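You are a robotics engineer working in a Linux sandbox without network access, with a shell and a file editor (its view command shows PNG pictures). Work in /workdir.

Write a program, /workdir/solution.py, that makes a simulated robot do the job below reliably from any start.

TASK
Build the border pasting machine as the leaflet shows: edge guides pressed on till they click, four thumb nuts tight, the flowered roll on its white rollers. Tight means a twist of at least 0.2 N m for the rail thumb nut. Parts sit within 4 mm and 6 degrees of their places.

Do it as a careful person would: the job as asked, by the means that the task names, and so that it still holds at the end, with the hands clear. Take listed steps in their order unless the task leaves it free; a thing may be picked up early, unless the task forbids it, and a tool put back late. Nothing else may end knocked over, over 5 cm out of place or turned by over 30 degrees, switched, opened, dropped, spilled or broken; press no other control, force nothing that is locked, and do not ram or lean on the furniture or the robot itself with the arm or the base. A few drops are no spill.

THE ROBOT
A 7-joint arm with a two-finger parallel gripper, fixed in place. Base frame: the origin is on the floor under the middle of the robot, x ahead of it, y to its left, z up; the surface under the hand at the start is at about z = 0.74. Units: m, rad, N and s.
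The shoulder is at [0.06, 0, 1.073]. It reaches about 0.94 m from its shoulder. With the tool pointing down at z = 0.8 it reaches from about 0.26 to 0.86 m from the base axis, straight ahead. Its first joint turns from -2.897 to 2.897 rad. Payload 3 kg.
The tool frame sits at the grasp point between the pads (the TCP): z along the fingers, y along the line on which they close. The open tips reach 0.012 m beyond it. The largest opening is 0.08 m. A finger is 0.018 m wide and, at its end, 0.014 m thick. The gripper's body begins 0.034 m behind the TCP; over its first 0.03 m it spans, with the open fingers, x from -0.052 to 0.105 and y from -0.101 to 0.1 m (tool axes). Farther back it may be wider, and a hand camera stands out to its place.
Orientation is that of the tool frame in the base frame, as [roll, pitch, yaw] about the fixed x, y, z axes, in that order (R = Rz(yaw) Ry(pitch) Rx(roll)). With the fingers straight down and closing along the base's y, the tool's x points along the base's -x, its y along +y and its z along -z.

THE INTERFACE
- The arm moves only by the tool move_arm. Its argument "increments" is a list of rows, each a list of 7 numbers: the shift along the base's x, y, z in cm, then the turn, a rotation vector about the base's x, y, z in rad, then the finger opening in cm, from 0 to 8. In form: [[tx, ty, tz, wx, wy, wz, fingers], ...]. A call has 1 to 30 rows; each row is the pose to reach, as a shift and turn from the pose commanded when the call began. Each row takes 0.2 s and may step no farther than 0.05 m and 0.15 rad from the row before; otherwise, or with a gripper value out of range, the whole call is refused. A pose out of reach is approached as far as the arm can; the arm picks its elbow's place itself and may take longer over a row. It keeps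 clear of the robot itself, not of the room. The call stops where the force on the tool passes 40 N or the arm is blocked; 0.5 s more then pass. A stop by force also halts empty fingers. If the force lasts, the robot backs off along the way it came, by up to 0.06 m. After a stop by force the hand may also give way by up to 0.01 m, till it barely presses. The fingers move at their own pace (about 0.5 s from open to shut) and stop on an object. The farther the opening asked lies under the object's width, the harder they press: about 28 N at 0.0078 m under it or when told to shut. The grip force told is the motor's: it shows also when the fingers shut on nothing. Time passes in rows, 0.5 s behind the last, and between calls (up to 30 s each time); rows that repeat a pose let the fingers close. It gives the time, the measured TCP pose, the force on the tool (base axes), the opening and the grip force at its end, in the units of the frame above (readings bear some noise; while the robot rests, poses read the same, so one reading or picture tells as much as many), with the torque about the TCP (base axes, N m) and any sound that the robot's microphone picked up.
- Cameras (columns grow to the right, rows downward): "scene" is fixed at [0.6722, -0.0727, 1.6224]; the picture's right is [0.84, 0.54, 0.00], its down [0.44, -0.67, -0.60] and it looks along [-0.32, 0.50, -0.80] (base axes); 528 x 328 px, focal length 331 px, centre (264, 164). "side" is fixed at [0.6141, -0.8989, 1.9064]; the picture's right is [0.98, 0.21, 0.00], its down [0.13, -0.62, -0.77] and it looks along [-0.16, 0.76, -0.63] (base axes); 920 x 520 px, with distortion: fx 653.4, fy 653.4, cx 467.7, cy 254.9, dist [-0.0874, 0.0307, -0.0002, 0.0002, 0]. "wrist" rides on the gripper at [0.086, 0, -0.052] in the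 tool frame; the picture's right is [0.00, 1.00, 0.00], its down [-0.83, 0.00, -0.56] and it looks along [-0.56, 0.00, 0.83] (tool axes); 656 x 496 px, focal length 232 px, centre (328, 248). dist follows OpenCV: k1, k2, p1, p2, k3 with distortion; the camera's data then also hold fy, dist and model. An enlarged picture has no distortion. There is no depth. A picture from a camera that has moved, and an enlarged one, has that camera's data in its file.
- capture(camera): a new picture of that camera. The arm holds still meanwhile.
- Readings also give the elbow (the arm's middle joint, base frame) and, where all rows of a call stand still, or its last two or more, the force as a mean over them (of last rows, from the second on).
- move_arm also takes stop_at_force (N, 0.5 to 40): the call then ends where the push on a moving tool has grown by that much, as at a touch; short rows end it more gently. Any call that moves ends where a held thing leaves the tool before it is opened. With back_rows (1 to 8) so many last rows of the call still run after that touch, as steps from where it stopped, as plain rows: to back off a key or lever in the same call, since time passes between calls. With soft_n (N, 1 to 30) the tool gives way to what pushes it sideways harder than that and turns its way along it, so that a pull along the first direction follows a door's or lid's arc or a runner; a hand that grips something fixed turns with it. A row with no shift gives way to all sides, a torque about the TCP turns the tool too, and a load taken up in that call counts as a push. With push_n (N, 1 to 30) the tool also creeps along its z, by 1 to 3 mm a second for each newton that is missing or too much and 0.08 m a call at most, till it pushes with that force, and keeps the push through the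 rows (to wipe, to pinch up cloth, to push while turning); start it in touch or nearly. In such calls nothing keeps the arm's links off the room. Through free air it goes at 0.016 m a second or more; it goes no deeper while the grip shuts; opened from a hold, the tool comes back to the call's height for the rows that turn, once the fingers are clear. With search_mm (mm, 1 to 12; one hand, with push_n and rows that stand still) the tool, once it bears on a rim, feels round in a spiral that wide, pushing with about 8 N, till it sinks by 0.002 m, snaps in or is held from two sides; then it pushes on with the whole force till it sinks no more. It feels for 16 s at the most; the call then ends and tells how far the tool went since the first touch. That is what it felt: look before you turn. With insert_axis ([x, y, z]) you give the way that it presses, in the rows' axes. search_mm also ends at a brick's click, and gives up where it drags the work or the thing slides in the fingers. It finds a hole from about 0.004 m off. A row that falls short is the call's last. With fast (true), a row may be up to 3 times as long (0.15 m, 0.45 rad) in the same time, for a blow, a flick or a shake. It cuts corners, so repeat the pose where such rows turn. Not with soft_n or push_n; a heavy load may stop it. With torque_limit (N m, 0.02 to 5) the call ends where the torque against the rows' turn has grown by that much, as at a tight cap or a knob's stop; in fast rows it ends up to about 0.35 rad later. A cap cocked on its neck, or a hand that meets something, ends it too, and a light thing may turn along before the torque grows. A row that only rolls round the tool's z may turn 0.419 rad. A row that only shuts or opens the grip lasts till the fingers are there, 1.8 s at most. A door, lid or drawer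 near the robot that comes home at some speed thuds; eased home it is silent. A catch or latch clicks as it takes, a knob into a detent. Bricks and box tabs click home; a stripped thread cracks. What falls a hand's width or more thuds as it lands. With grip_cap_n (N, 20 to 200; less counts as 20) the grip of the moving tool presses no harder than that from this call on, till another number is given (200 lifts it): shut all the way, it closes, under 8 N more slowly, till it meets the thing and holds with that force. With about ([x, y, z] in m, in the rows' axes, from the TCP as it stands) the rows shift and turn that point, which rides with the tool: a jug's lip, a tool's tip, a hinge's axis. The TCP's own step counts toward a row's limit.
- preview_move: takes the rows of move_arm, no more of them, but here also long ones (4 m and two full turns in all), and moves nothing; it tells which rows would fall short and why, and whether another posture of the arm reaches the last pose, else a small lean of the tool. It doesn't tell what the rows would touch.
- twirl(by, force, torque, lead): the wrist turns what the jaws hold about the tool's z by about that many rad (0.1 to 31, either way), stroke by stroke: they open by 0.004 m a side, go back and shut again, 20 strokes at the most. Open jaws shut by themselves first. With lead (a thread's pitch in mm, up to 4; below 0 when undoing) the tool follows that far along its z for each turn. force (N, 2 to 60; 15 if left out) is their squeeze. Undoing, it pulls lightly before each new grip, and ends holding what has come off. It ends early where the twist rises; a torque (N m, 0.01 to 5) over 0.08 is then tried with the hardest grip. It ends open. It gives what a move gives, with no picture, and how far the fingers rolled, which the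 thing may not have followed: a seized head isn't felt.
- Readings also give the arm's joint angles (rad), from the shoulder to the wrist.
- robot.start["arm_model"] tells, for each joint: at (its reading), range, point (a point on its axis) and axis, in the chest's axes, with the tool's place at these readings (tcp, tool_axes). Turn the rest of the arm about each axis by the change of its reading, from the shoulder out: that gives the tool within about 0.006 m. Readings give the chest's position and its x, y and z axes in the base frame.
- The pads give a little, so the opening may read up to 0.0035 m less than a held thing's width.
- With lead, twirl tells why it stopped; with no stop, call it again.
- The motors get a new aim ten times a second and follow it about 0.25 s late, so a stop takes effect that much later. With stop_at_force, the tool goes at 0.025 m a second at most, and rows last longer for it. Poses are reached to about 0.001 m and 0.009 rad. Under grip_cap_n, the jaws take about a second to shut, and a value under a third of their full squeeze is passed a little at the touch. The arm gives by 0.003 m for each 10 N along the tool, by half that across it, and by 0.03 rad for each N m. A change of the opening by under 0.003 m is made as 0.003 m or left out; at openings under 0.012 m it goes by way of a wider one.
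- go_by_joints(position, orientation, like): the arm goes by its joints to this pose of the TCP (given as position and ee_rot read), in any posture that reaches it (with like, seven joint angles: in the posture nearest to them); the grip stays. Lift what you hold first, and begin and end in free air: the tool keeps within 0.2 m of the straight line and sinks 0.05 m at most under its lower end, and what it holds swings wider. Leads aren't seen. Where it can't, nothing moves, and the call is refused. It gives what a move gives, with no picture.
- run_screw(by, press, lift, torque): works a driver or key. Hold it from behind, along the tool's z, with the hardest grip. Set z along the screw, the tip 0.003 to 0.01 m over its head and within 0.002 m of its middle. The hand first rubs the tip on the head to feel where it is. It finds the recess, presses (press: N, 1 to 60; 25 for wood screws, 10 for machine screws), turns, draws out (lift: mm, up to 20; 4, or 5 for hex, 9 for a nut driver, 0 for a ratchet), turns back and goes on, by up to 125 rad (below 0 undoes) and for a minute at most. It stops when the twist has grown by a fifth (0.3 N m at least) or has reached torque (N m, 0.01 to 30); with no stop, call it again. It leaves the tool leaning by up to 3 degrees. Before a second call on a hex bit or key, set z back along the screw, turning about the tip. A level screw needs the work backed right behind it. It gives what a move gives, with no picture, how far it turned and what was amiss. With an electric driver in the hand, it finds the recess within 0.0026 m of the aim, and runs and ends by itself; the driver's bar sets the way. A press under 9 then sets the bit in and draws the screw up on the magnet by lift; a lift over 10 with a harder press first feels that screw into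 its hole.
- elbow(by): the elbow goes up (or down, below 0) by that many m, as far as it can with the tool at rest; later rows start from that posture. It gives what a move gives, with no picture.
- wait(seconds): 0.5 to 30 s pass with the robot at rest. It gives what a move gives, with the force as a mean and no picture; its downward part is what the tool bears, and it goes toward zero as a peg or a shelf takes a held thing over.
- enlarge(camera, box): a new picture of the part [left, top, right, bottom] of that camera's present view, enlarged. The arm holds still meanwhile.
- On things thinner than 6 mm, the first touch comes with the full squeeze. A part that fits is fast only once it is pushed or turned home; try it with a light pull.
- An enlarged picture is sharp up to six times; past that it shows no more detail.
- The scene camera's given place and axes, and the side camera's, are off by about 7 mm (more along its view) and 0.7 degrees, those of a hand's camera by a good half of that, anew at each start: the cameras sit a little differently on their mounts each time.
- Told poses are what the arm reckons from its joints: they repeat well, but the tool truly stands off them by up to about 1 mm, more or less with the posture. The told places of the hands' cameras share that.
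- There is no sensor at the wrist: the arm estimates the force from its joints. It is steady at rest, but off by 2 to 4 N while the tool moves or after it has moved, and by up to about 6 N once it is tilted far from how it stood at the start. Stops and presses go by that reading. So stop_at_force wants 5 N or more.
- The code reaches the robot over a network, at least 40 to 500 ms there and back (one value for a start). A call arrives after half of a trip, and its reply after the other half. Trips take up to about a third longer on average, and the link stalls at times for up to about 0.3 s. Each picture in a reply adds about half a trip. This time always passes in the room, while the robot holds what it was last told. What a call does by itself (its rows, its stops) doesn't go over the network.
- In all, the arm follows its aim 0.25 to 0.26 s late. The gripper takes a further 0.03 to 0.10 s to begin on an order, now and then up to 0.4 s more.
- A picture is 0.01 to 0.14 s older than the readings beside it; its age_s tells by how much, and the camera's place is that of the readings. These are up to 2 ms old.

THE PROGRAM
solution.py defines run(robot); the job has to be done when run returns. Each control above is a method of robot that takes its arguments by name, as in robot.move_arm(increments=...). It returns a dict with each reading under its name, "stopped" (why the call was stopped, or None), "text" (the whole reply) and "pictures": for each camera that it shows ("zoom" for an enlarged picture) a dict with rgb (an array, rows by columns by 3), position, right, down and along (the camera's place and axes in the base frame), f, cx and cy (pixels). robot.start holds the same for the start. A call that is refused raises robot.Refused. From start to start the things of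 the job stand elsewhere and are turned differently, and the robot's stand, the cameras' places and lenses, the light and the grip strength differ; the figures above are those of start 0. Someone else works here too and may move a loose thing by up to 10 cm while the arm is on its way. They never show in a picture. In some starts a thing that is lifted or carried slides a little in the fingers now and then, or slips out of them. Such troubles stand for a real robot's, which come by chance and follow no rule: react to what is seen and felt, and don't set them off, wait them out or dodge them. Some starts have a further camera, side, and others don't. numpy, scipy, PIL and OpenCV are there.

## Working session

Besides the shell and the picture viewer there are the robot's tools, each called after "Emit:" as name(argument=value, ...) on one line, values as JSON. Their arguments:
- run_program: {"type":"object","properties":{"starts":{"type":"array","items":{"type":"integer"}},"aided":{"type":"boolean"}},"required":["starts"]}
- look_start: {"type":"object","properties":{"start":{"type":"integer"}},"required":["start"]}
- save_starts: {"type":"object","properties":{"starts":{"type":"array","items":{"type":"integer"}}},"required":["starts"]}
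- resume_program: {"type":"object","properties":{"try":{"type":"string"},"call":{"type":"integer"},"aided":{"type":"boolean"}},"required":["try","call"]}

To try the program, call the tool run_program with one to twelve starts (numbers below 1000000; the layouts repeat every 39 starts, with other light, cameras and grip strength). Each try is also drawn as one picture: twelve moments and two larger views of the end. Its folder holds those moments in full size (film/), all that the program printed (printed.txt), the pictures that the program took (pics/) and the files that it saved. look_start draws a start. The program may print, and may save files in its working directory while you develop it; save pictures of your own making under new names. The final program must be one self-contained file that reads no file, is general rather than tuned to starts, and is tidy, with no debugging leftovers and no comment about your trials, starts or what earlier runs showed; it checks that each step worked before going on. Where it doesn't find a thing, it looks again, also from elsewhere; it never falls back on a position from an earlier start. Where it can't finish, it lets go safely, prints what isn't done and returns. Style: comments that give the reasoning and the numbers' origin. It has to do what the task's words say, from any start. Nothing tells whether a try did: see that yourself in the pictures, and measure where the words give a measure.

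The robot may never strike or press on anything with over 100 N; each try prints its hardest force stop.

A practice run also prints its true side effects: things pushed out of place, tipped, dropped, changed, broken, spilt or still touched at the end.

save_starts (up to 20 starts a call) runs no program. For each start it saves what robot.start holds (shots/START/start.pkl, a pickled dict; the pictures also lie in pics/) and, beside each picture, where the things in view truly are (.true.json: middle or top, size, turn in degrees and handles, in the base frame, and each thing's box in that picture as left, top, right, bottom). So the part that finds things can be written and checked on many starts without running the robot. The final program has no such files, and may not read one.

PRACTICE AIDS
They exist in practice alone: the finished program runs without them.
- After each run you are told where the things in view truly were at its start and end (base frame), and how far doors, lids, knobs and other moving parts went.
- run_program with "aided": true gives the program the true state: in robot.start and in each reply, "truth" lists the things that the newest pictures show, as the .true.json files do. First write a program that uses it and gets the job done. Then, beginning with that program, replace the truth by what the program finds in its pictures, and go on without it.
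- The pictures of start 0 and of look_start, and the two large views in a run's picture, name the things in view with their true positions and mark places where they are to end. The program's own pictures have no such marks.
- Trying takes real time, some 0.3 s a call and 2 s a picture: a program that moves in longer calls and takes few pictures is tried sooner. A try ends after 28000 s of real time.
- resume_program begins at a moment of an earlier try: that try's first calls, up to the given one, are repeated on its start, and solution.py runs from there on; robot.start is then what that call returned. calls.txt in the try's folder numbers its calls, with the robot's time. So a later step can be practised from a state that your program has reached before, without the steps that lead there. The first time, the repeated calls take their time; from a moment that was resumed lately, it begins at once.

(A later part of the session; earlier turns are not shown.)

```bash
cd /workdir && cat src/00* src/10* src/15*
```

```text
"""Builds the border pasting machine in the order of its leaflet.

Lengths are in mm and angles in rad; they are converted where the robot is called.
A pose is a 4 x 4 matrix from a thing's own axes to the base frame.
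"""
import functools
import itertools

import cv2
import numpy as np
from scipy import ndimage
from scipy.optimize import least_squares
from scipy.spatial import ConvexHull
from scipy.spatial.transform import Rotation

X, Y, Z = np.eye(3)
DEG = np.pi / 180
BENCH = 740.0  # the bench's height, as given


class Trouble(Exception):
    """A step didn't work out."""


class Mislaid(Trouble):
    """A part isn't where it was thought to be."""

    def __init__(self, part, what):
        super().__init__(f'the {part.kind.name} {what}')
        self.part = part


# ---------------------------------------------------------------- poses

def unit(v):
    v = np.asarray(v, float)
    return v / np.maximum(np.linalg.norm(v, axis=-1, keepdims=True), 1e-12)


def spin(rotvec):
    return Rotation.from_rotvec(np.asarray(rotvec, float)).as_matrix()


def pose(rot=None, at=(0, 0, 0)):
    out = np.eye(4)
    out[:3, 3] = at
    if rot is not None:
        out[:3, :3] = rot
    return out


def flat(x, y, z, yaw):
    return pose(spin(Z * yaw), (x, y, z))


def inv(t):
    return pose(t[:3, :3].T, -t[:3, :3].T @ t[:3, 3])


def apply(t, points):
    return np.asarray(points, float) @ t[:3, :3].T + t[:3, 3]


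def shifted(t, by):
    return pose(t[:3, :3], t[:3, 3] + by)


def nudged(t, step):
    """The pose after a shift step[:3] and a turn step[3:] about its own origin, in base axes."""
    return pose(spin(step[3:]) @ t[:3, :3], t[:3, 3] + step[:3])


def difference(a, b):
    """The step that takes pose b to pose a."""
    return np.r_[a[:3, 3] - b[:3, 3], Rotation.from_matrix(a[:3, :3] @ b[:3, :3].T).as_rotvec()]


def heading(v):
    return np.arctan2(v[1], v[0])


def toward(yaw):
    return np.array([np.cos(yaw), np.sin(yaw), 0.0])


def wrap(angle):
    return (angle + np.pi) % (2 * np.pi) - np.pi


def angle_between(a, b):
    return np.arccos(np.clip(unit(a) @ unit(b), -1, 1))


def swing(a, b):
    """The shortest turn that takes direction a to direction b."""
    axis = np.cross(a, b)
    if np.linalg.norm(axis) < 1e-9:
        axis = np.cross(a, X if abs(a[0]) < 0.9 else Y)
    return spin(unit(axis) * angle_between(a, b))


# ---------------------------------------------------------------- shapes

class Shape:
    """A rigid thing: the edges that pictures show of it, and convex solids that hide and block."""

    def __init__(self, spacing=2.0, keen=True):
        self.spacing = spacing
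        self.keen = keen                  # blunt edges show only as a part of the outline
        self.edges = np.zeros((0, 4, 3))  # point, tangent and the normals of the two faces
        self.rods = []                    # cylinders, whose outline depends on the eye's place
        self.solids = []                  # corners and face planes
        self.bounds = np.zeros((0, 2, 3))  # the box round each solid

    def solid(self, corners):
        corners = np.asarray(corners, float)
        planes = ConvexHull(corners).equations
        _, first = np.unique(planes.round(3) + 0.0, axis=0, return_index=True)
        self.solids.append((corners, planes[first]))
        self.bounds = np.concatenate([self.bounds, [[corners.min(0), corners.max(0)]]])
        return self

    def block(self, xs, ys, zs):
        return self.solid(list(itertools.product(xs, ys, zs)))

    def stations(self, a, b):
        count = max(1, round(np.linalg.norm(b - a) / self.spacing))
        return a + np.outer((np.arange(count) + 0.5) / count, b - a)

    def add_edges(self, points, tangent, face_a, face_b):
        rows = np.stack(np.broadcast_arrays(points, tangent, face_a, face_b), axis=1)
        self.edges = np.concatenate([self.edges, rows])

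    def line(self, a, b, face_a, face_b):
        a, b = np.asarray(a, float), np.asarray(b, float)
        self.add_edges(self.stations(a, b), unit(b - a), face_a, face_b)

    def prism(self, outline, ends, axes=(X, Y, Z), closed=True):
        """Edges of an anticlockwise outline in the first two axes, drawn out along the third."""
        u, v, w = axes
        ring = np.array([p * u + q * v for p, q in outline])
        count = len(ring)
        steps = np.roll(ring, -1, axis=0) - ring
        normals = unit(np.cross(steps, np.cross(u, v)))
        for i in range(count if closed else count - 1):
            for end, side in zip(ends, (-w, w)):
                self.line(ring[i] + end * w, ring[i] + steps[i] + end * w, normals[i], side)
            if (closed or i) and normals[i] @ normals[i - 1] < 0.8:  # gentler bends show no edge
                self.line(ring[i] + ends[0] * w, ring[i] + ends[1] * w, normals[i - 1], normals[i])
        return self

    def box(self, xs, ys, zs):
        self.prism([(xs[0], ys[0]), (xs[1], ys[0]), (xs[1], ys[1]), (xs[0], ys[1])], zs)
        return self.block(xs, ys, zs)

    @staticmethod
    def spokes(axis, count):
        turns = np.arange(count) * 2 * np.pi / count
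        first = np.cross(axis, Y)
        return np.outer(np.cos(turns), first) + np.outer(np.sin(turns), np.cross(axis, first))

    def circle(self, centre, axis, radius, face_a, face_b):
        """A round edge; its faces' normals are given as (outward, along the axis)."""
        out = self.spokes(axis, max(16, round(2 * np.pi * radius / self.spacing)))
        self.add_edges(centre + radius * out, np.cross(axis, out),
                       face_a[0] * out + face_a[1] * axis, face_b[0] * out + face_b[1] * axis)
        return self

    def mouth(self, centre, facing, radius):
        return self.circle(np.asarray(centre, float), facing, radius, (0, 1), (0, 1))

    def turned(self, profile, axis=Z, at=(0, 0, 0)):
        """A convex body of revolution from its (radius, station) profile."""
        profile, at = np.asarray(profile, float), np.asarray(at, float)
        steps = np.diff(profile, axis=0)
        faces = [(0, -1), *unit(np.c_[steps[:, 1], -steps[:, 0]]), (0, 1)]
        for i, (radius, station) in enumerate(profile):
            self.circle(at + station * axis, axis, radius, faces[i], faces[i + 1])
            if i and radius == profile[i - 1, 0]:
                middles = self.stations(at + profile[i - 1, 1] * axis, at + station * axis)
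                self.rods.append((middles, axis, radius))
        widest = profile[profile[:, 0] == profile[:, 0].max()]
        ends = [(widest[0, 0], (widest[0, 1] + profile[0, 1]) / 2),
                (widest[0, 0], (widest[-1, 1] + profile[-1, 1]) / 2)]
        return self.solid(np.vstack([at + s * axis + r * self.spokes(axis, 16) for r, s in ends]))

    def outline(self, eye):
        """Points, tangents and outward directions (zero within the outline) of the edges that
        face an eye, all in the shape's own axes."""
        points, tangents, face_a, face_b = self.edges.transpose(1, 0, 2)
        front_a = ((eye - points) * face_a).sum(1) > 0
        front_b = ((eye - points) * face_b).sum(1) > 0
        outward = (face_a + face_b) * (front_a != front_b)[:, None]
        found = [np.stack([points, tangents, outward], axis=1)[(front_a != front_b) | (front_a & self.keen)]]
        for middles, axis, radius in self.rods:
            across = eye - middles[0]
            across = across - axis * (across @ axis)
            if np.linalg.norm(across) > 1.2 * radius:
                for sign in (-1, 1):
                    out = spin(sign * axis * np.arccos(radius / np.linalg.norm(across))) @ unit(across)
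                    found.append(np.stack(np.broadcast_arrays(middles + radius * out, axis, out), 1))
        return np.concatenate(found).transpose(1, 0, 2)

    def hides(self, eye, points, grow):
        """Which points lie behind the solids, grown by so much, as seen from the eye."""
        hidden = np.zeros(len(points), bool)
        rays = points - eye
        for _, planes in self.solids:
            room = grow - planes[:, :3] @ eye - planes[:, 3]
            rate = rays @ planes[:, :3].T
            cut = room / np.where(np.abs(rate) < 1e-9, 1e-9, rate)
            enter = np.where(rate < 0, cut, 0).max(1)
            hidden |= enter < np.where(rate < 0, 1, cut).min(1).clip(max=1)
        return hidden

    def distance(self, points, most):
        """How far points lie outside the solids (too little near corners), up to `most`."""
        found, points = np.full(len(points), float(most)), np.ascontiguousarray(points.T)
        low, high = self.bounds[:, 0] - most, self.bounds[:, 1] + most
        near = np.flatnonzero(np.all((points > low.min(0)[:, None]) & (points < high.max(0)[:, None]), axis=0))
        if len(near):
            points = points[:, near]
            for i in np.flatnonzero(np.all((low < points.max(1)) & (high > points.min(1)), axis=1)):
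                planes = self.solids[i][1]
                found[near] = np.minimum(found[near], (planes[:, :3] @ points + planes[:, 3:]).max(0))
        return found

    def skin(self, spacing):
        """Points on the solids' faces, about so far apart, and their corners."""
        points = []
        for corners, _ in self.solids:
            for a, b, c in corners[ConvexHull(corners).simplices]:
                count = int(2 * max(np.linalg.norm([b - a, c - a, c - b], axis=1)) / spacing) + 2
                u, v = np.array(np.triu_indices(count)) / (count - 1)
                points.append(a + np.outer(v - u, b - a) + np.outer(u, c - a))
        points = np.vstack([corners for corners, _ in self.solids] + points)
        return points[np.unique((points / spacing).round(), axis=0, return_index=True)[1]]


def rounded(half_x, half_y, radius):
    """Anticlockwise outline of a rectangle with round corners."""
    return [((half_x - radius) * sx + radius * np.cos(a), (half_y - radius) * sy + radius * np.sin(a))
            for k, (sx, sy) in enumerate([(1, 1), (-1, 1), (-1, -1), (1, -1)])
            for a in (k + np.linspace(0, 1, 5)) * np.pi / 2]


# ---------------------------------------------------------------- the kit
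# All sizes were measured on the parts, in close pictures from several sides.

WALL_IN, WALL_OUT, WALL_TOP, HALF_LENGTH, FLOOR = 65.0, 75.0, 75.0, 128.0, 10.0
SLOTS = [(-88.0, 9.0, 46.0), (-46.0, 9.0, 46.0), (23.5, 9.0, 59.0),  # middle, width, bottom
         (50.0, 9.0, 39.0), (76.0, 5.0, 45.0)]
BAR_X, BAR_TOP, PEG_Y, PEG_TOP = -16.0, 48.0, 53.0, 58.0
STUD_X, STUD_Y, STUD_TOP = 116.0, 70.0, 99.0
RIBS, RIB_TOP, CHAMFER = [(-5.0, -1.0), (105.0, 110.0)], 18.0, 2.0
BOARD_TOP = 8.0


def frame_shape():
    """Origin on the bench under its middle, x toward the trough's end."""
    shape = Shape(3.0)
    comb = [(HALF_LENGTH, FLOOR), (HALF_LENGTH, WALL_TOP)]
    for x, width, bottom in reversed(SLOTS):
        near, far = x + width / 2, x - width / 2
        comb += [(near + CHAMFER, WALL_TOP), (near, WALL_TOP - CHAMFER), (near, bottom),
                 (far, bottom), (far, WALL_TOP - CHAMFER), (far - CHAMFER, WALL_TOP)]
    comb += [(-HALF_LENGTH, WALL_TOP), (-HALF_LENGTH, FLOOR)]
    teeth = [-HALF_LENGTH, *[x + s * w / 2 for x, w, _ in SLOTS for s in (-1, 1)], HALF_LENGTH]
    for side in (-1, 1):
        ys = sorted([side * WALL_IN, side * WALL_OUT])
        shape.prism(comb, ys, (X, Z, Y), closed=False)
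        for a, b in zip(teeth[::2], teeth[1::2]):
            shape.solid([(x, y, z) for y in ys for x, z in [
                (a, FLOOR), (b, FLOOR), (a, WALL_TOP - CHAMFER), (b, WALL_TOP - CHAMFER),
                (a + CHAMFER, WALL_TOP), (b - CHAMFER, WALL_TOP)]])
        for x, width, bottom in SLOTS:
            shape.block((x - width / 2 - 1, x + width / 2 + 1), ys, (FLOOR, bottom))
        shape.turned([(3, BAR_TOP), (3, PEG_TOP - 0.7), (2.3, PEG_TOP)], Z, (BAR_X, side * PEG_Y, 0))
        for end in (-1, 1):
            shape.turned([(3, WALL_TOP), (3, STUD_TOP - 1.2), (2, STUD_TOP)], Z,
                         (end * STUD_X, side * STUD_Y, 0))
    inside = (-WALL_IN, WALL_IN)
    shape.block((-HALF_LENGTH, HALF_LENGTH), (-80, 80), (0, FLOOR))
    shape.block((BAR_X - 10, BAR_X + 10), inside, (BAR_TOP - 8, BAR_TOP))
    for side in (-1, 1):
        for x, z in ((BAR_X + 10 * side, BAR_TOP), (HALF_LENGTH * side, FLOOR)):
            shape.line((x, -WALL_IN, z), (x, WALL_IN, z), Z, X * side)
    for xs in RIBS:
        shape.block(xs, inside, (FLOOR, RIB_TOP))
    return shape


def barrel(radius, half, chamfer=1.0):
    return [(radius - chamfer, -half), (radius, chamfer - half),
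            (radius, half - chamfer), (radius - chamfer, half)]


def roller_shape(radius, half, collar=None):
    shape = Shape(1.5).turned(barrel(radius, half), X).turned(barrel(4, 76, 0.7), X)
    return shape.turned(barrel(6, collar), X) if collar else shape


def roll_shape():
    shape = Shape().turned([(25, -45), (25, 45)], X)
    for x in (-42.3, -35.8, 35.8, 42.3):  # the edges of its dark bands
        shape.circle(x * X, X, 25, (1, 0), (1, 0))
    return shape.mouth(45 * X, X, 8.9).mouth(-45 * X, -X, 8.9)


def wiper_shape():
    shape = Shape(1.5).box((-76.3, 76.3), (-1.9, 1.9), (-13, 13))
    return shape.box((76.3, 79.3), (-5, 5), (-13, 13)).box((-79.3, -76.3), (-5, 5), (-13, 13))


def rail_shape():
    shape = Shape(1.0).box((-HALF_LENGTH, HALF_LENGTH), (-8, 8), (-4, 4))
    for x, up in itertools.product((-STUD_X, STUD_X), (-1, 1)):
        shape.mouth((x, 0, 4 * up), Z * up, 4.0)
    return shape


def trough_shape():
    """x along its long side, z toward its open top. Only its rim shows well, and that, being
    bevelled, a little small."""
    shape = Shape(keen=False)
    for ring, side in [(rounded(62.6, 50.6, 7.4), -1), (rounded(59.95, 47.95, 4.75), 1)]:
        ring = np.c_[ring, np.full(len(ring), 12.3)]
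        for a, b in zip(ring, np.roll(ring, -1, axis=0)):
            shape.line(a, b, Z, side * unit(np.cross(Z, b - a)))
    shape.block((-60, 60), (-48, 48), (-12.5, -9.5))
    for side in (-1, 1):
        shape.block((-57, 57), (48 * side, 51 * side), (-12.5, 12.5))
        shape.block((60 * side, 63 * side), (-45, 45), (-12.5, 12.5))
    return shape


def guide_shape():
    """z from the end with the hole to the shut, chamfered end; a groove runs round it."""
    shape = Shape(0.6).turned([(7.5, -14), (7.5, -3)])
    return shape.turned([(5.5, -3), (7.5, -1), (7.5, 12), (5.5, 14)]).mouth(-14 * Z, -Z, 3.4)


def nut_shape():
    """z from the hub, which goes down, to the top of the fluted head."""
    shape = Shape(0.6).turned([(7.7, -7), (7.7, -3)]).turned([(12.75, -3), (12.75, 7)])
    return shape.mouth(7 * Z, Z, 3.3).mouth(-7 * Z, -Z, 3.3)


def board_shape(rests):
    """A parts board with its rests: (x, y, half width, half length, top)."""
    shape = Shape(1.5, keen=False).box((-130, 130), (-140, 140), (0, BOARD_TOP))
    for x, y, half_x, half_y, top in rests:
        shape.block((x - half_x, x + half_x), (y - half_y, y + half_y), (0, top))
    return shape


def leaflet_shape():
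    """A sheet that leans back along y, on a prop."""
    shape, corners = Shape(4.0), np.array([(-210, -96.5, 0), (210, -96.5, 0), (210, 96.5, 265), (-210, 96.5, 265)])
    face = unit(np.cross(X, corners[2] - corners[1]))
    for a, b in zip(corners, np.roll(corners, -1, axis=0)):
        shape.line(a, b, face, 0.01 * unit(np.cross(b - a, face)) - face)
    return shape.solid([*corners, (-210, 96.5, 0), (210, 96.5, 0)])


FRAME, LEAFLET = frame_shape(), leaflet_shape()
CRADLES = [(-99, 40), (-40.5, 28), (7, 26), (53.5, 26), (101.5, 22)]  # x and top; y is -56 +- 70
ROLLER_BOARD = board_shape([(x, y, 11.5, 5.5, top) for x, top in CRADLES for y in (-126, 14)]
                           + [(-60, 89, 22, 40, 16), (31, 65, 3, 3, 18), (89, 65, 3, 3, 18)])
RAIL_BOARD = board_shape([(x, -45, 5, 38, 16) for x in (-78, 78)])
BENCH_SLAB = Shape().block((-2000, 2000), (-2000, 2000), (0, BENCH))
```

```bash
cd /workdir && cat src/18* src/20* src/25*
```

```text
# ---------------------------------------------------------------- colours

BENCH_RGB = np.array([112.0, 128.0, 122.0])  # the bench's paint; pictures are balanced to it


def ramp(value, none, full):
    return np.clip((value - none) / (full - none), 0, 1)


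def colour_likeness(rgb, colour):
    """How much each pixel looks like a colour (0..1). Ratios to green don't depend on the light;
    each ramp runs from a value of the surroundings to one of the thing itself."""
    r, g, b = (rgb[..., i] + 4 for i in range(3))  # the 4 keeps dark grain out of the ratios
    red, blue = r / g, b / g
    warm = ramp(red, 1.0, 1.08) * ramp(red, 1.75, 1.5)
    if colour == 'green':
        return ramp(red, 0.8, 0.68) * ramp(blue, 0.97, 0.9)
    if colour == 'red':
        return ramp(red, 1.7, 2.2) * ramp(blue, 1.2, 1.0)
    if colour == 'blue':
        return ramp(blue, 1.15, 1.4) * ramp(red, 0.95, 0.78)
    if colour == 'yellow':
        return warm * ramp(blue, 0.56, 0.4)
    if colour == 'brass':
        return warm * ramp(blue, 0.62, 0.45)
    if colour == 'tan':
        return warm * ramp(blue, 0.85, 0.78)
    if colour == 'black':
        return ramp(g, 85, 60) * ramp(blue, 0.75, 0.9) * ramp(red, 0.65, 0.8) * ramp(red, 1.2, 1.05)
    if colour == 'bench':
        off = np.abs(np.array([red, blue]).T - BENCH_RGB[::2] / BENCH_RGB[1]).T
        return np.float32(ramp(off.max(0), 0.065, 0.04) * ramp(g, 60, 80))
    if colour == 'cloth':
        return ramp(g, 135, 155) * ramp(red, 0.92, 0.96) * ramp(blue, 0.8, 0.88)
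    return ramp(g, 90, 130) * ramp(red, 0.89, 0.95) * ramp(red, 1.15, 1.08) * ramp(blue, 0.74, 0.82)


# ---------------------------------------------------------------- pictures

class View:
    """A picture with its camera's pose (x right, y down, z along the view)."""

    def __init__(self, picture, balance=(1, 1, 1)):
        axes = np.column_stack([picture['right'], picture['down'], picture['along']])
        self.told = pose(Rotation.from_matrix(axes).as_matrix(), np.asarray(picture['position']) * 1000)
        self.camera = self.told
        self.f, self.centre = picture['f'], np.array([picture['cx'], picture['cy']])
        self.rgb = cv2.GaussianBlur(picture['rgb'].astype(np.float32), (0, 0), 0.8)
        self.size = np.array(self.rgb.shape[1::-1])
        self.screens = []  # (shape, pose) of the hand, which hides what lies behind it
        self.tint(balance)

    def tint(self, gain):
        """Balance the colours, and undo the camera's own exposure where it shows enough bench."""
        self.rgb *= np.float32(gain)
        rgb = self.rgb[::4, ::4] + 1
        bench = np.all(np.abs(rgb / rgb[..., 1:2] - BENCH_RGB / BENCH_RGB[1]) < 0.05, axis=2)
        if bench.mean() > 0.1:
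            self.rgb *= np.float32(np.clip(BENCH_RGB[1] / np.median(rgb[bench][:, 1]), 0.75, 1.4))
        self.maps = {}

    @property
    def eye(self):
        return self.camera[:3, 3]

    def depth(self, points):
        return (points - self.eye) @ self.camera[:3, 2]

    def project(self, points):
        local = apply(inv(self.camera), points)
        return self.centre + self.f * local[..., :2] / np.maximum(local[..., 2:], 1.0)

    def shows(self, points, border=0):
        pixels = self.project(points)
        return np.all((pixels > border) & (pixels < self.size - border), axis=-1)

    def ray(self, pixels):
        pixels = (np.asarray(pixels, float) - self.centre) / self.f
        return unit(np.concatenate([pixels, np.ones_like(pixels[..., :1])], -1) @ self.camera[:3, :3].T)

    def at_height(self, pixels, z):
        rays = self.ray(pixels)
        return self.eye + rays * (z - self.eye[2]) / np.minimum(rays[..., 2:], -1e-3)

    @staticmethod
    def sample(image, pixels, outside=0):
        grid = (pixels - 0.5).astype(np.float32)  # a pixel's middle lies at its index plus a half
        return cv2.remap(image, grid[..., 0], grid[..., 1], cv2.INTER_LINEAR,
                         borderValue=(outside,) * 3)

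    def likeness(self, colour):
        if colour not in self.maps:
            self.maps[colour] = colour_likeness(self.rgb, colour)
        return self.maps[colour]

    def uncovered(self, others=()):
        """For each pixel, whether it shows the bench's level past the hand and these things."""
        if others or 'uncovered' not in self.maps:
            pixels = np.dstack(np.meshgrid(*(np.arange(2, side, 4) for side in self.size)))
            points = self.at_height(pixels, BENCH + 14).reshape(-1, 3)
            hidden = self.ray(pixels)[..., 2].ravel() > -0.3  # too shallow to tell a place
            for shape, where in [*self.screens, *others]:
                hidden |= shape.hides(apply(inv(where), self.eye), apply(inv(where), points),
                                      9.0 if shape is LEAFLET else 1.5)  # its place is known least well
            self.maps['uncovered'] = cv2.resize(np.float32(~hidden).reshape(pixels.shape[:2]), tuple(self.size))
        return self.maps['uncovered']


class Edges:
    """The edges of a posed shape in one view, with the picture's contrast across each of them."""

    STEPS = np.arange(-14, 15)

    def __init__(self, view, shape, colour, where, reach, others):
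        eye = apply(inv(where), view.eye)
        points, tangents, outward = shape.outline(eye)
        world = apply(where, points)
        pixels = view.project(world)
        along = (view.project(apply(where, points + 0.1 * tangents)) - pixels) * 10
        # One sample in every five pixels: closer ones tell nothing new.
        walked = np.cumsum(np.minimum(np.linalg.norm(along, axis=1) * shape.spacing / 5, 1))
        keep = np.flatnonzero((np.diff(walked // 1, prepend=-1) > 0) & view.shows(world, 4))
        keep = keep[~shape.hides(eye, points[keep], -0.2)]
        for other, its_pose in [*view.screens, *others]:
            back = inv(its_pose)
            keep = keep[~other.hides(apply(back, view.eye), apply(back, world[keep]), 0.3)]
        self.count = len(keep)
        if not self.count:
            return
        self.world, pixels, along = world[keep], pixels[keep], unit(along[keep])
        self.samples = np.stack([points, tangents, outward])[:, keep]
        across = along[:, ::-1] * (1, -1)
        # Pixels moved across the edge for each mm that the point moves along the base axes.
        pull = np.stack([((view.project(self.world + 0.1 * axis) - pixels) * across).sum(1) * 10
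                         for axis in (X, Y, Z)], axis=1)
        side = (pull @ where[:3, :3] * outward[keep]).sum(1)
        flip = np.where(side < 0, -1, 1)[:, None]
        across, self.pull = across * flip, pull * flip
        self.rim = np.abs(side) > 1e-6
        self.scale = np.linalg.norm(self.pull, axis=1)
        self.pixels, self.across = pixels, across
        self.stride = np.maximum(self.scale * reach / 12, 0.5)
        offsets = self.stride[:, None] * self.STEPS
        track = pixels[:, None] + offsets[..., None] * across[:, None]
        track = np.clip(track, 2.5, view.size - 2.5)
        profile = sum(view.sample(view.rgb, track + k * along[:, None]) for k in (-1.5, 0, 1.5)) / 3
        self.contrast = np.linalg.norm(np.gradient(profile, axis=1), axis=2)
        self.contrast /= np.minimum(self.stride, 1.5)[:, None]
        self.strength = self.contrast ** 2 / (1 + self.contrast / 12)  # keen edges mustn't outshout
        # An outline has the thing's colour on its inner side, and seldom on its outer side.
        gap = (np.maximum(self.stride, 3)[:, None] * across)[:, None]
        self.inner, outer = (view.sample(view.likeness(colour), track + k * gap) for k in (-1, 1))
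        self.strength *= np.where(self.rim[:, None], (0.1 + self.inner) * (1.3 - outer), 0.6)

    def match(self, moved, spread):
        """Offsets (px) and weights of the edges near where the samples now lie."""
        offsets = self.stride[:, None] * self.STEPS
        width = np.maximum(spread * self.scale, 1.2)
        near = np.exp(-0.5 * ((offsets - moved[:, None]) / width[:, None]) ** 2)
        peak = self.strength >= ndimage.maximum_filter1d(self.strength, 3, axis=1)
        best = np.clip((self.strength * peak * near).argmax(1), 1, len(self.STEPS) - 2)
        rows = np.arange(self.count)
        left, top, right = (self.contrast[rows, best + k] for k in (-1, 0, 1))
        vertex = np.clip(0.5 * (right - left) / np.maximum(2 * top - left - right, 1e-3), -1, 1)
        found = (self.strength * peak * near)[rows, best]
        return offsets[rows, best] + vertex * self.stride, found / (found + 4), width


class Imprint(Shape):
    """The clear edges of a posed shape, just where one picture shows them. Later pictures from
    the same side are compared with it, free of the errors of the model and of the camera's mount."""

    def __init__(self, view, shape, colour, where):
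        super().__init__(spacing=np.inf)  # its samples are thinned out already
        edges = Edges(view, shape, colour, where, 1.0, ())
        offset, weight, width = edges.match(np.zeros(edges.count), 0.35)
        edges.samples[0] += edges.pull @ where[:3, :3] * (offset / edges.scale ** 2)[:, None]
        self.samples = edges.samples[:, (weight > 0.6) & (np.abs(offset) < width)]

    def outline(self, eye):
        return self.samples


def fit(shape, colour, where, views, reach=4.0, shift=30.0, turn=1.0, others=(), prior=None,
        axes=np.eye(3), slack=0.7):
    """The pose at which the shape's edges lie on the pictures' edges, and how well they do (0..1).

    The search narrows from `reach` mm. `shift` and `turn` tell how far, along and about the
    `axes`, the pose is believed to lie from `prior` (from `where` if there is none). Each view
    may be off by `slack` on its own, as the arm truly stands off its told poses."""
    prior = where if prior is None else prior
    both = np.kron(np.eye(2), axes)
    belief = np.eye(6 + 3 * len(views)) / slack ** 2
    belief[:6, :6] = both / np.r_[np.ones(3) * shift, np.ones(3) * turn] ** 2 @ both.T
    offs = np.zeros((len(views), 3))
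    for span in [reach * k for k in (1, 0.7, 0.45, 0.25) if reach * k > 1] + [1.0, 0.6]:
        seen = []
        for view, off, own in zip(views, offs, np.eye(len(views))):
            edges = Edges(view, shape, colour, shifted(where, off), span, others)
            if edges.count:
                seen.append((edges, np.c_[edges.pull, np.cross(edges.world - where[:3, 3], edges.pull),
                                          np.kron(own, edges.pull)]))
        if not seen:
            return where, 0.0
        step, stray = np.zeros(len(belief)), np.r_[difference(where, prior), offs.ravel()]
        for spread in span * np.array([0.7, 0.5, 0.35, 0.25]):
            normal, push = belief.copy(), -belief @ stray
            for edges, slope in seen:
                offset, weight, width = edges.match(slope @ step, spread)
                weight = weight / (width ** 2 + (offset - slope @ step) ** 2)
                normal += slope.T @ (slope * weight[:, None])
                push += slope.T @ (offset * weight)
            step = np.linalg.solve(normal, push)
        where, offs = nudged(where, step[:6]), offs + step[6:].reshape(-1, 3)
    hits = []
    for edges, slope in seen:
        offset, weight, width = edges.match(slope @ step, 0.35)
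        hits.append(weight * (np.abs(offset - slope @ step) < width))
    hits = np.concatenate(hits)
    return where, float(hits.sum() / (len(hits) + 10))  # a few samples alone prove little


# ---------------------------------------------------------------- searching by colour

def patch(xs, ys, z, spacing=4.0):
    """Points that fill a level rectangle."""
    axes = [np.linspace(a, b, int((b - a) / spacing) + 1) for a, b in (xs, ys)]
    return np.array([(x, y, z) for x, y in itertools.product(*axes)])


def border(half_x, half_y, z):
    return np.vstack([patch((-half_x, half_x), (y, y), z) for y in (-half_y, half_y)]
                     + [patch((x, x), (-half_y, half_y), z) for x in (-half_x, half_x)])


class Pattern:
    """Points (x, y, height over the bench) at which a thing shows its colour, and points round it
    at which it doesn't. It looks the same again after a turn by `period`."""

    def __init__(self, colour, inside, outside, period=np.pi, cell=2.0):
        self.colour, self.period, self.cell = colour, period, cell
        self.points = np.vstack([inside, outside])
        self.weights = np.r_[np.full(len(inside), 1 / len(inside)), np.full(len(outside), -1 / len(outside))]

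    def search(self, views, area, half, least):
        """(score, pose on the bench) of the places that match, the best first. The area is a
        rectangle with these half sides round a pose."""
        reach = np.linalg.norm(self.points[:, :2], axis=1).max()
        rim = int(reach / self.cell) + 2
        grid = level_grid(area, np.array(half) + rim * self.cell, self.cell)
        layers = {z: mosaic(views, self.colour, grid, BENCH + z) for z in np.unique(self.points[:, 2])}
        best, best_yaw = np.full(grid.shape[:2], -1.0), np.zeros(grid.shape[:2])
        turns = int(self.period / min(0.4, 2.5 * self.cell / reach)) + 1
        for yaw in np.arange(turns) * self.period / turns:
            cells = (self.points @ spin(Z * yaw).T / self.cell).round().astype(int) + rim
            score = 0
            for z, layer in layers.items():
                kernel, level = np.zeros((2 * rim + 1,) * 2, np.float32), self.points[:, 2] == z
                np.add.at(kernel, (cells[level, 1], cells[level, 0]), self.weights[level])
                score = score + cv2.filter2D(layer, -1, kernel)
            best_yaw[score > best] = yaw + heading(area[:3, 0])
            best = np.maximum(best, score)
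        inner = np.s_[rim:-rim, rim:-rim]
        best, best_yaw, grid = best[inner], best_yaw[inner], grid[inner]
        peaks = np.argwhere((best > least) & (best == ndimage.maximum_filter(best, 9)))
        found = [(best[i, j], flat(*grid[i, j], BENCH, best_yaw[i, j])) for i, j in peaks]
        return sorted(found, key=lambda sighting: -sighting[0])


def level_grid(area, half, cell):
    steps = np.dstack(np.meshgrid(*(np.arange(-side, side + cell, cell) for side in half)))
    return area[:2, 3] + steps @ spin(Z * heading(area[:3, 0]))[:2, :2].T


def mosaic(views, colour, grid, z):
    """A colour's likeness on a level grid: the mean of the views that show each point, in which
    near and steep ones count most."""
    points = np.dstack([grid, np.full(grid.shape[:2], z)])
    total, weights = 0, 1e-4
    for view in views:
        pixels = view.project(points)
        weight = view.sample(view.uncovered(), pixels) * (400 / np.linalg.norm(points - view.eye, axis=2)) ** 3
        total, weights = total + weight * view.sample(view.likeness(colour), pixels), weights + weight
    return (total / weights).astype(np.float32)


FRAME_PATTERN = Pattern(
    'green', np.vstack([patch((-120, 120), (-70, 70), 10, 20), *(patch((-122, 122), (y, y), 68) for y in (-70, 70))]),
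    np.vstack([border(145, 97, 0), border(145, 97, 68)]), cell=5.0)
LEAFLET_PATTERN = Pattern(
    'white', np.vstack([patch((-200, 200), (y, y), z) for y, z in [(-88, 12), (-38, 80), (13, 150)]]),
    np.vstack([patch((-200, 200), (-112, -112), 0),
               *([(x, y, z)] * 15 for x in (-225, 225) for y, z in [(-88, 12), (-38, 80), (13, 150)])]),
    period=2 * np.pi, cell=6.0)
```

```bash
cd /workdir && cat src/28* src/30*
```

```text
# ---------------------------------------------------------------- kinds of parts

TIP = 12.0                          # the fingers' reach beyond the TCP
DOWN = np.diag([1.0, -1.0, -1.0])   # the tool pointing down, its camera toward +x
ON_SIDE = spin(Y * np.pi / 2)       # lays a part's z along x
ON_BACK = spin(X * np.pi / 2)       # lays a part's z along y


def turns_about(axis, degrees):
    return [pose(spin(axis * angle * DEG)) for angle in degrees]


def combined(first, second):
    return [a @ b for a in first for b in second]


def level(z, rot=None):
    return pose(rot, z * Z)


END_FOR_END = turns_about(Z, (0, 180))
EITHER_WAY_UP = combined(END_FOR_END, turns_about(X, (0, 180)))
ROLLING = combined(END_FOR_END, turns_about(X, range(-30, 31, 5)))
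SPINNING = turns_about(Z, range(0, 360, 10))
ANY_AXIS = [pose(spin(Z * 2.4 * k) @ spin(Y * np.arccos(1 - k / 20))) for k in range(41)]  # 32 deg apart


class Grip:
    """The tool's pose in a part's axes, the width between the pads, and how second-rate it is.
    `comings` are the poses from which the closing fingers bring the part into this grip."""

    def __init__(self, tool, width, cost):
        self.tool, self.width, self.cost, self.comings = tool, width, cost, tool[None]
        self.imprint, self.troubles = None, 0  # these are kept for the grip that the hand has

    def or_turned(self, axis, degrees, about):
        """The fingers square a part that lies askew by these angles about a point."""
        self.comings = pose(None, about) @ np.array(turns_about(axis, degrees)) @ pose(None, -about) @ self.tool
        return self


def pinches(places, width, depths, leans=(0, 8, -8, 16, -16, 25, -25), about=np.eye(4)):
    """Grips from above that close along y, then turned by `about`; the first place and depth are
    the best. A depth is how far the tips reach past the place, a lean lowers the camera's side."""
    grips = []
    for (i, place), (j, depth), lean in itertools.product(enumerate(places), enumerate(depths), leans):
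        rot = spin(Y * lean * DEG) @ DOWN
        grips.append(Grip(about @ pose(rot, place + (depth - TIP) * rot[:, 2]), width,
                          0.7 * i + j + abs(lean - leans[0]) / 10))
    return grips


class Halt:
    """A way to set a part down halfway. It is let go in one of the (cost, pose) stances over a
    place and falls into its `rest`. The places are in the frame's axes; with none, any spot will do."""

    def __init__(self, rest, stances, places=(), rolls=False):
        self.rest, self.stances, self.places, self.rolls = rest, stances, places, rolls


def on_the_flat(shape, rot=np.eye(3), leans=(0,), rolls=False):
    """Set down on a level spot, leaning by angles from which it rights itself."""
    corners = np.vstack([corners for corners, _ in shape.solids])
    stances = [(lean / 4, level(-(corners @ tilted[2]).min(), tilted))
               for lean in leans for tilted in [spin(Y * lean * DEG) @ rot]]
    return Halt(stances[0][1], stances, rolls=rolls)


def in_a_wide_slot():
    """The hand can't turn a flat wiper right up: its body would be in the bench. But a wide slot
    takes the wiper's edge at a slant, 5 deep, and stands it up when it is let go."""
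    stances = [(lean / 4, pose(tilted, (0, 1.5, WALL_TOP - 5) + 13 * tilted[:, 2]))
               for lean in (20, 25, 30, 35, 40) for tilted in [spin(X * lean * DEG)]]
    places = [flat(x, 0, 0, yaw * DEG) for x, width, bottom in SLOTS if width > 5 and bottom > 40 for yaw in (90, -90)]
    return Halt(level(WALL_TOP - 10), stances, places)


class Kind:
    """`sights` pairs the patterns by which a part is found with its poses over a pattern's place.
    `twins` are the turns that leave it as it was, and `axis` is the one about which it is round.
    It is built in with one of its `grips`; `turning_grips` bring it to its `halts`, of which the
    first is the nearest to its seat. `guesses` are the turns to try when it is looked at closely.
    Where its neighbours keep the fingers up, it may be let go in its slots, `drops` over its seat."""

    def __init__(self, name, count, shape, colour, sights, twins, grips, axis=None,
                 turning_grips=(), halts=None, guesses=(np.eye(4),), drops=(0,)):
        self.name, self.count, self.shape, self.colour, self.sights = name, count, shape, colour, sights
        self.twins, self.axis, self.guesses = np.array(twins), axis, guesses
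        self.grips, self.turning_grips, self.halts = grips, list(turning_grips), halts or [on_the_flat(shape)]
        self.seatings = [(0.4 * drop, level(drop)) for drop in drops]
        self.skin = shape.skin(4.0)
        self.half = np.abs(self.skin).max(0)

    def righted(self, where):
        """A small part that is within the pictures' error of standing upright does so."""
        if self.axis is Z and angle_between(where[:3, 2], Z) < 3 * DEG:
            return pose(swing(where[:3, 2], Z) @ where[:3, :3], where[:3, 3])
        return where

    def squared(self, where):
        """The pose of a round part, spun so that its y is level."""
        if self.axis is None:
            return where
        axis = where[:3, :3] @ self.axis
        level = np.cross(Z, axis)
        if np.linalg.norm(level) < np.sin(3 * DEG):
            return self.righted(where)
        turn = np.arctan2(np.cross(where[:3, 1], level) @ axis, where[:3, 1] @ level)
        return where @ pose(spin(self.axis * turn))


def oblong(colour, inner, outer, z):
    return Pattern(colour, patch((-inner[0], inner[0]), (-inner[1], inner[1]), z, 3), border(*outer, z))


def rings(radii, z):
    return np.vstack([radius * Shape.spokes(Z, 24) + z * Z for radius in radii])


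def banded(z):
    """The roll's pale middle between its two dark bands; its axis lies at this height."""
    def arcs(xs):
        return [(x, y, z + up) for x in xs for y, up in [(0, 24), (-7, 24), (7, 24), (-14, 20), (14, 20)]]
    return Pattern('white', np.array(arcs(range(-32, 33, 4))),
                   np.vstack([arcs([-39, -38, 38, 39] * 3), border(58, 42, z)]))


def along(*stations):
    return [station * X for station in stations]


def askew(places, width):
    """Grips across a round part's z, at all angles to it."""
    return [grip for lean in range(-120, 121, 10) if lean for grip in pinches(places, width, (6, 3.5, 1.5), (lean,))]


def by_the_ends(width):
    """Grips along a round part's z, also with the fingers' edges alone."""
    return pinches(along(0, 4, -4, 8, -8), width, (5, 2.5, 0.5, -1.5), (0,), pose(ON_BACK))


PASTE = Kind('paste roller', 1, roller_shape(21.9, 56, 63), 'red',
             [(oblong('red', (52, 17), (68, 31), 36), [level(36), level(26)])],
             ROLLING, pinches(along(0, 15, -15), 43.8, (12, 9, 6)), X)
PRESS = Kind('press roller', 1, roller_shape(10, 63), 'black',
             [(oblong('black', (59, 6), (70, 17), 22), [level(24), level(14)])],
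             ROLLING, pinches(along(0, 15, -15), 20, (8, 6, 4.5)), X, drops=(0, 2, 4, 6))
IDLER = Kind('white roller', 2, roller_shape(8, 63), 'white',
             [(oblong('white', (59, 4), (82, 15), 21), [level(22), level(12)])],
             ROLLING, pinches(along(0, 15, -15), 16, (8, 6, 4.5)), X, drops=(0, 2, 4, 6))
ROLL = Kind('flowered roll', 1, roll_shape(), 'white',
            [(banded(33), [level(33)]), (banded(25), [level(25)])],
            ROLLING, pinches(along(0, 10, -10), 50, (12, 9, 6)), X, pinches(along(22, -22, 32, -32), 50, (9, 6)))
RAIL = Kind('rail', 2, rail_shape(), 'white',
            [(oblong('white', (124, 4), (136, 14), 23), [level(20), level(10)])],
            EITHER_WAY_UP, pinches(along(28, 36, 45), 16, (3, 2), (0, 8, -8, 16)))
TROUGH = Kind('trough', 1, trough_shape(), 'white',
              [(oblong('white', (56, 44), (75, 63), 24), [level(20), level(14)])],
              END_FOR_END, pinches([(x, y, 12.5) for x in (10, 22, 0, 34) for y in (49.5, -49.5)], 3, (13, 10)))
WIPER = Kind('wiper', 1, wiper_shape(), 'yellow',
             [(oblong('yellow', (74, 1), (92, 14), 25), [level(24), level(15)]),
              (oblong('yellow', (74, 10), (88, 20), 11), [level(9, ON_BACK)])],
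             EITHER_WAY_UP, [grip.or_turned(X, range(-30, 31, 10), 9 * Z)
                             for grip in pinches([13 * Z + x * X for x in (0, 15, -15, 30, -30)], 3.8, (12, 9, 6.5))],
             turning_grips=pinches(along(0, 15, -15, 30, -30, 45, -45, 58, -58), 26, (5, 3.5, 2, 0.5),
                                   (0, 4, -4, 10, -10), pose(ON_BACK)),
             halts=[in_a_wide_slot(), on_the_flat(wiper_shape(), ON_BACK)],
             guesses=turns_about(X, range(0, 180, 30)), drops=(0, 2, 4, 6))
GUIDE = Kind('edge guide', 2, guide_shape(), 'blue',
             [(oblong('blue', (10, 4), (21, 15), 13), [level(13, ON_SIDE)])],
             SPINNING, pinches([14 * Z], 15, (16, 13), (0,)), Z, askew([4 * Z, 0 * Z, 10 * Z, -10 * Z], 15) + by_the_ends(28),
             [on_the_flat(guide_shape(), leans=(0, 5, 10, 15)),  # it topples at 28 degrees
              on_the_flat(guide_shape(), ON_SIDE, rolls=True)], ANY_AXIS)
NUT = Kind('thumb nut', 4, nut_shape(), 'brass',
           [(Pattern('brass', rings((6, 8, 10), 16), rings((19, 22), 16), period=0), [level(13)])],
           SPINNING, pinches([2 * Z], 25.5, (7, 5), (0,)), Z, askew([2 * Z], 25.5) + by_the_ends(14),
           [on_the_flat(nut_shape(), leans=(0, 5, 10, 15, 20)),  # it stays aslant from 38 degrees
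            on_the_flat(nut_shape(), ON_SIDE, rolls=True)], ANY_AXIS)
KINDS = [TROUGH, RAIL, IDLER, PASTE, PRESS, ROLL, WIPER, GUIDE, NUT]  # look-alikes: the larger first

# Where parts lie on their boards, which tells how the boards lie: kind, x, y and heading.
HOMES = [(ROLLER_BOARD, [(kind, x, -56, np.pi / 2)
                         for kind, (x, _) in zip((PASTE, PRESS, IDLER, IDLER), CRADLES)]),
         (RAIL_BOARD, [(RAIL, 0, -66.6, 0), (RAIL, 0, -23.4, 0)])]

# The leaflet's steps: each part's pose in the frame's axes. Rollers lie in their slots on axles of
# radius 4; the roll, of radius 25, lies on the white rollers, of radius 8 and 42 apart.
ACROSS = np.pi / 2
STEPS = [(TROUGH, flat(52, 0, FLOOR + 12.5, ACROSS)),
         (PASTE, flat(SLOTS[3][0], 0, SLOTS[3][2] + 4, ACROSS)),
         (WIPER, flat(SLOTS[4][0], 0, SLOTS[4][2] + 13, ACROSS)),
         (PRESS, flat(SLOTS[2][0], 0, SLOTS[2][2] + 4, ACROSS)),
         *((IDLER, flat(x, 0, bottom + 4, ACROSS)) for x, _, bottom in (SLOTS[1], SLOTS[0])),
         *((GUIDE, flat(BAR_X, y, BAR_TOP + 14, 0)) for y in (-PEG_Y, PEG_Y)),
         *((RAIL, flat(0, y, WALL_TOP + 4, 0)) for y in (-STUD_Y, STUD_Y)),
         *((NUT, flat(x, y, WALL_TOP + 8 + 7, 0)) for x in (-STUD_X, STUD_X) for y in (-STUD_Y, STUD_Y)),
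         (ROLL, flat(-67, 0, SLOTS[0][2] + 4 + np.sqrt(33 ** 2 - 21 ** 2), ACROSS))]


# ---------------------------------------------------------------- the hand and the arm
# The hand's outline was measured in pictures of it; it agrees with the sizes that are given.


def fingers_shape(opening):
    shape = Shape()
    levels = [(9, 14.5, TIP), (9, 14.5, -6), (10.5, 25.5, -24), (10.5, 25.5, -34)]  # x, thickness, z
    for side, part in itertools.product((-1, 1), (levels[:2], levels[1:])):
        shape.solid([(x * k, side * (opening / 2 + y), z)
                     for x, thickness, z in part for k in (-1, 1) for y in (0, thickness)])
    return shape


def slab(outline, half):
    return [(x, y, -behind) for x, behind in outline for y in (-half, half)]


PALM = Shape().solid(slab([(-17, 34), (17, 34), (28, 95), (28, 110), (-28, 110), (-28, 95)], 101))
FITTINGS = (Shape().solid(slab([(96, 50), (110, 70), (90, 83), (76, 63)], 12))   # camera
            .solid(slab([(28, 90), (80, 68), (84, 78), (32, 100)], 8))           # its stalk
            .block((-52, -20), (-18, 18), (-82, -45))                            # plug
            .turned([(48, -260), (48, -110)]))                                   # wrist
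BODY_SKIN = np.vstack([PALM.skin(7.0), FITTINGS.skin(7.0)])
FINGER_SKIN = fingers_shape(20.0).skin(3.0)


@functools.cache
def hand_skin(opening):
    """Points on the hand, and the room that each must keep: the fingertips are placed to about a
    millimetre, while the body, which is known less well, swings with each error of angle."""
    fingers = FINGER_SKIN + np.outer(np.sign(FINGER_SKIN[:, 1]) * (opening - 20) / 2, Y)
    return (np.vstack([fingers, BODY_SKIN]),
            np.r_[np.where(fingers[:, 2] > -10, 1.0, 1.5), np.full(len(BODY_SKIN), 4.0)])


def tilt_and_yaw(tool):
    """The tool's lean from straight down (a rotation vector) and its camera side's heading."""
    lean = swing(-Z, tool[:3, 2])
    return Rotation.from_matrix(lean).as_rotvec(), heading(lean.T @ tool[:3, 0])


def leaning(tilt, yaw, at):
    return pose(spin(tilt) @ spin(Z * yaw) @ DOWN, at)


class Arm:
    """The robot's last readings, its reach and its moves."""

    def __init__(self, robot):
        self.robot, self.heard = robot, []
        self.note(robot.start)
        self.aim, self.opening = self.tool, 80.0  # what was commanded last; rows count from it
        model = robot.start['arm_model']
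        chest = pose(np.array(robot.start['chest axes']).T, np.array(robot.start['chest position']) * 1000)
        self.points = apply(chest, np.array(model['point']) * 1000)
        self.axes = unit(np.array(model['axis']) @ chest[:3, :3].T)
        self.zero, self.zero_tool = self.joints, self.tool
        self.limits = np.array(model['range']).T + [[0.1], [-0.1]]
        # Short of a stretched elbow and a straight or flipped wrist, where the arm can't be steered.
        self.limits[0, 3], self.limits[:, 4], self.limits[0, 5] = 0.62, (-1.4, 1.4), 0.3
        self.crosses = np.cross(np.eye(3), self.axes[:, None])

    def note(self, reply):
        self.tool = pose(Rotation.from_euler('xyz', reply['ee_rot']).as_matrix(),
                         np.array(reply['position']) * 1000)
        self.width = reply['gripper_width'] * 1000
        self.force, self.twist = np.array(reply['contact_force']), reply['moment'][2]
        self.joints = np.array(reply['joint angles'])
        self.stopped, self.text = reply['stopped'], reply['text']
        self.heard += [line for line in self.text.splitlines() if line.startswith('heard')]
        return reply

    def azimuth(self, point):
        return heading(point - self.points[0])

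    def chain(self, joints):
        """The joints' points and axes, and the tool's pose."""
        turns = (joints - self.zero)[:, None, None]
        turns = np.eye(3) + np.sin(turns) * self.crosses + (1 - np.cos(turns)) * self.crosses @ self.crosses
        moved, points, axes = np.eye(4), [], []
        for point, axis, turn in zip(self.points, self.axes, turns):
            points.append(apply(moved, point))
            axes.append(moved[:3, :3] @ axis)
            moved = moved @ pose(turn, point - turn @ point)
        return np.array(points), np.array(axes), moved @ self.zero_tool

    def posture(self, tool):
        """Joint angles for a pose with the elbow straight up, or None where it is out of reach."""
        azimuth = self.azimuth(tool[:3, 3] - 200 * tool[:3, 2])
        joints = np.array([azimuth, 0.4, 0, 1.7, 0, 1.0, wrap(azimuth - tilt_and_yaw(tool)[1] + np.pi)])
        scale, used = np.r_[1, 1, 1, 300, 300, 300], [0, 1, 3, 4, 5, 6]
        for _ in range(20):
            points, axes, reached = self.chain(joints)
            miss = difference(tool, reached) * scale
            if np.linalg.norm(miss) < 0.5:
                low, high = self.limits
                joints[6] = wrap(joints[6] - (low[6] + high[6]) / 2) + (low[6] + high[6]) / 2
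                return joints if np.all((joints > low) & (joints < high)) else None
            slope = (np.c_[np.cross(axes, reached[:3, 3] - points), axes] * scale)[used]
            step = np.linalg.solve(slope @ slope.T + 100 * np.eye(6), slope @ miss)
            joints[used] += step / max(1, np.abs(step).max() / 0.5)
        return None

    def forearm(self, joints):
        """Middles of balls of 85 mm radius that hold the forearm and the wrist."""
        points = self.chain(joints)[0]
        return points[3] + np.outer(np.linspace(0.2, 1, 5), points[4] - points[3])

    def sweep(self, start, end, roll, stride):
        """Poses from one to another, turning the way round that the last joint allows; it has to
        roll by about so much."""
        (tilt_a, yaw_a), (tilt_b, yaw_b) = tilt_and_yaw(start), tilt_and_yaw(end)
        turn = wrap(self.azimuth(end[:3, 3]) - self.azimuth(start[:3, 3])) - roll
        turn += wrap(yaw_b - yaw_a - turn)
        shift = end[:3, 3] - start[:3, 3]
        count = int(max(np.linalg.norm(shift) / stride, np.linalg.norm([*(tilt_b - tilt_a), turn]) / 0.1)) + 1
        return [leaning(tilt_a + k * (tilt_b - tilt_a), yaw_a + k * turn, start[:3, 3] + k * shift)
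                for k in np.linspace(0, 1, count + 1)]

    def follow(self, way, stride=30.0, turn=0.11, **options):
        """Go through poses, by `stride` and `turn` a row at most. Tells whether the arm got through."""
        rows = []
        for a, b in zip([self.aim, *way], way):
            step = difference(b, a)
            count = int(max(np.linalg.norm(step[:3]) / stride, np.linalg.norm(step[3:]) / turn)) + 1
            rows += [nudged(a, step * (k + 1) / count) for k in range(count)]
        while rows:
            # A turn is given from the call's start, so a call keeps well under a half turn.
            now = list(itertools.takewhile(lambda row: np.linalg.norm(difference(row, self.aim)[3:]) < 2.3, rows[:30]))
            if not self.send(now, **options):
                return False
            rows = rows[len(now):]
        return True

    def send(self, rows, **options):
        steps = [difference(row, self.aim) for row in rows]
        self.note(self.robot.move_arm(increments=[
            [float(v) for v in (*step[:3] / 10, *step[3:], self.opening / 10)] for step in steps], **options))
        through = not self.stopped and np.linalg.norm(difference(rows[-1], self.tool)[:3]) < 10
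        self.aim = rows[-1] if through and 'push_n' not in options else self.tool
        return through

    def rest(self):
        """Let the free arm come to rest. Its joints stick, so that it stands off the commanded
        pose by up to 0.7 mm either way; only a larger gap shows that the aim is off."""
        self.note(self.robot.wait(seconds=0.5))
        gap, sticking = difference(self.tool, self.aim), np.repeat([0.7, 0.004], 3)
        self.aim = nudged(self.aim, gap - 0.8 * np.clip(gap, -sticking, sticking))

    def set_opening(self, opening):
        self.opening = float(np.clip(opening, 0, 80))
        self.send([self.aim] * 3)
```

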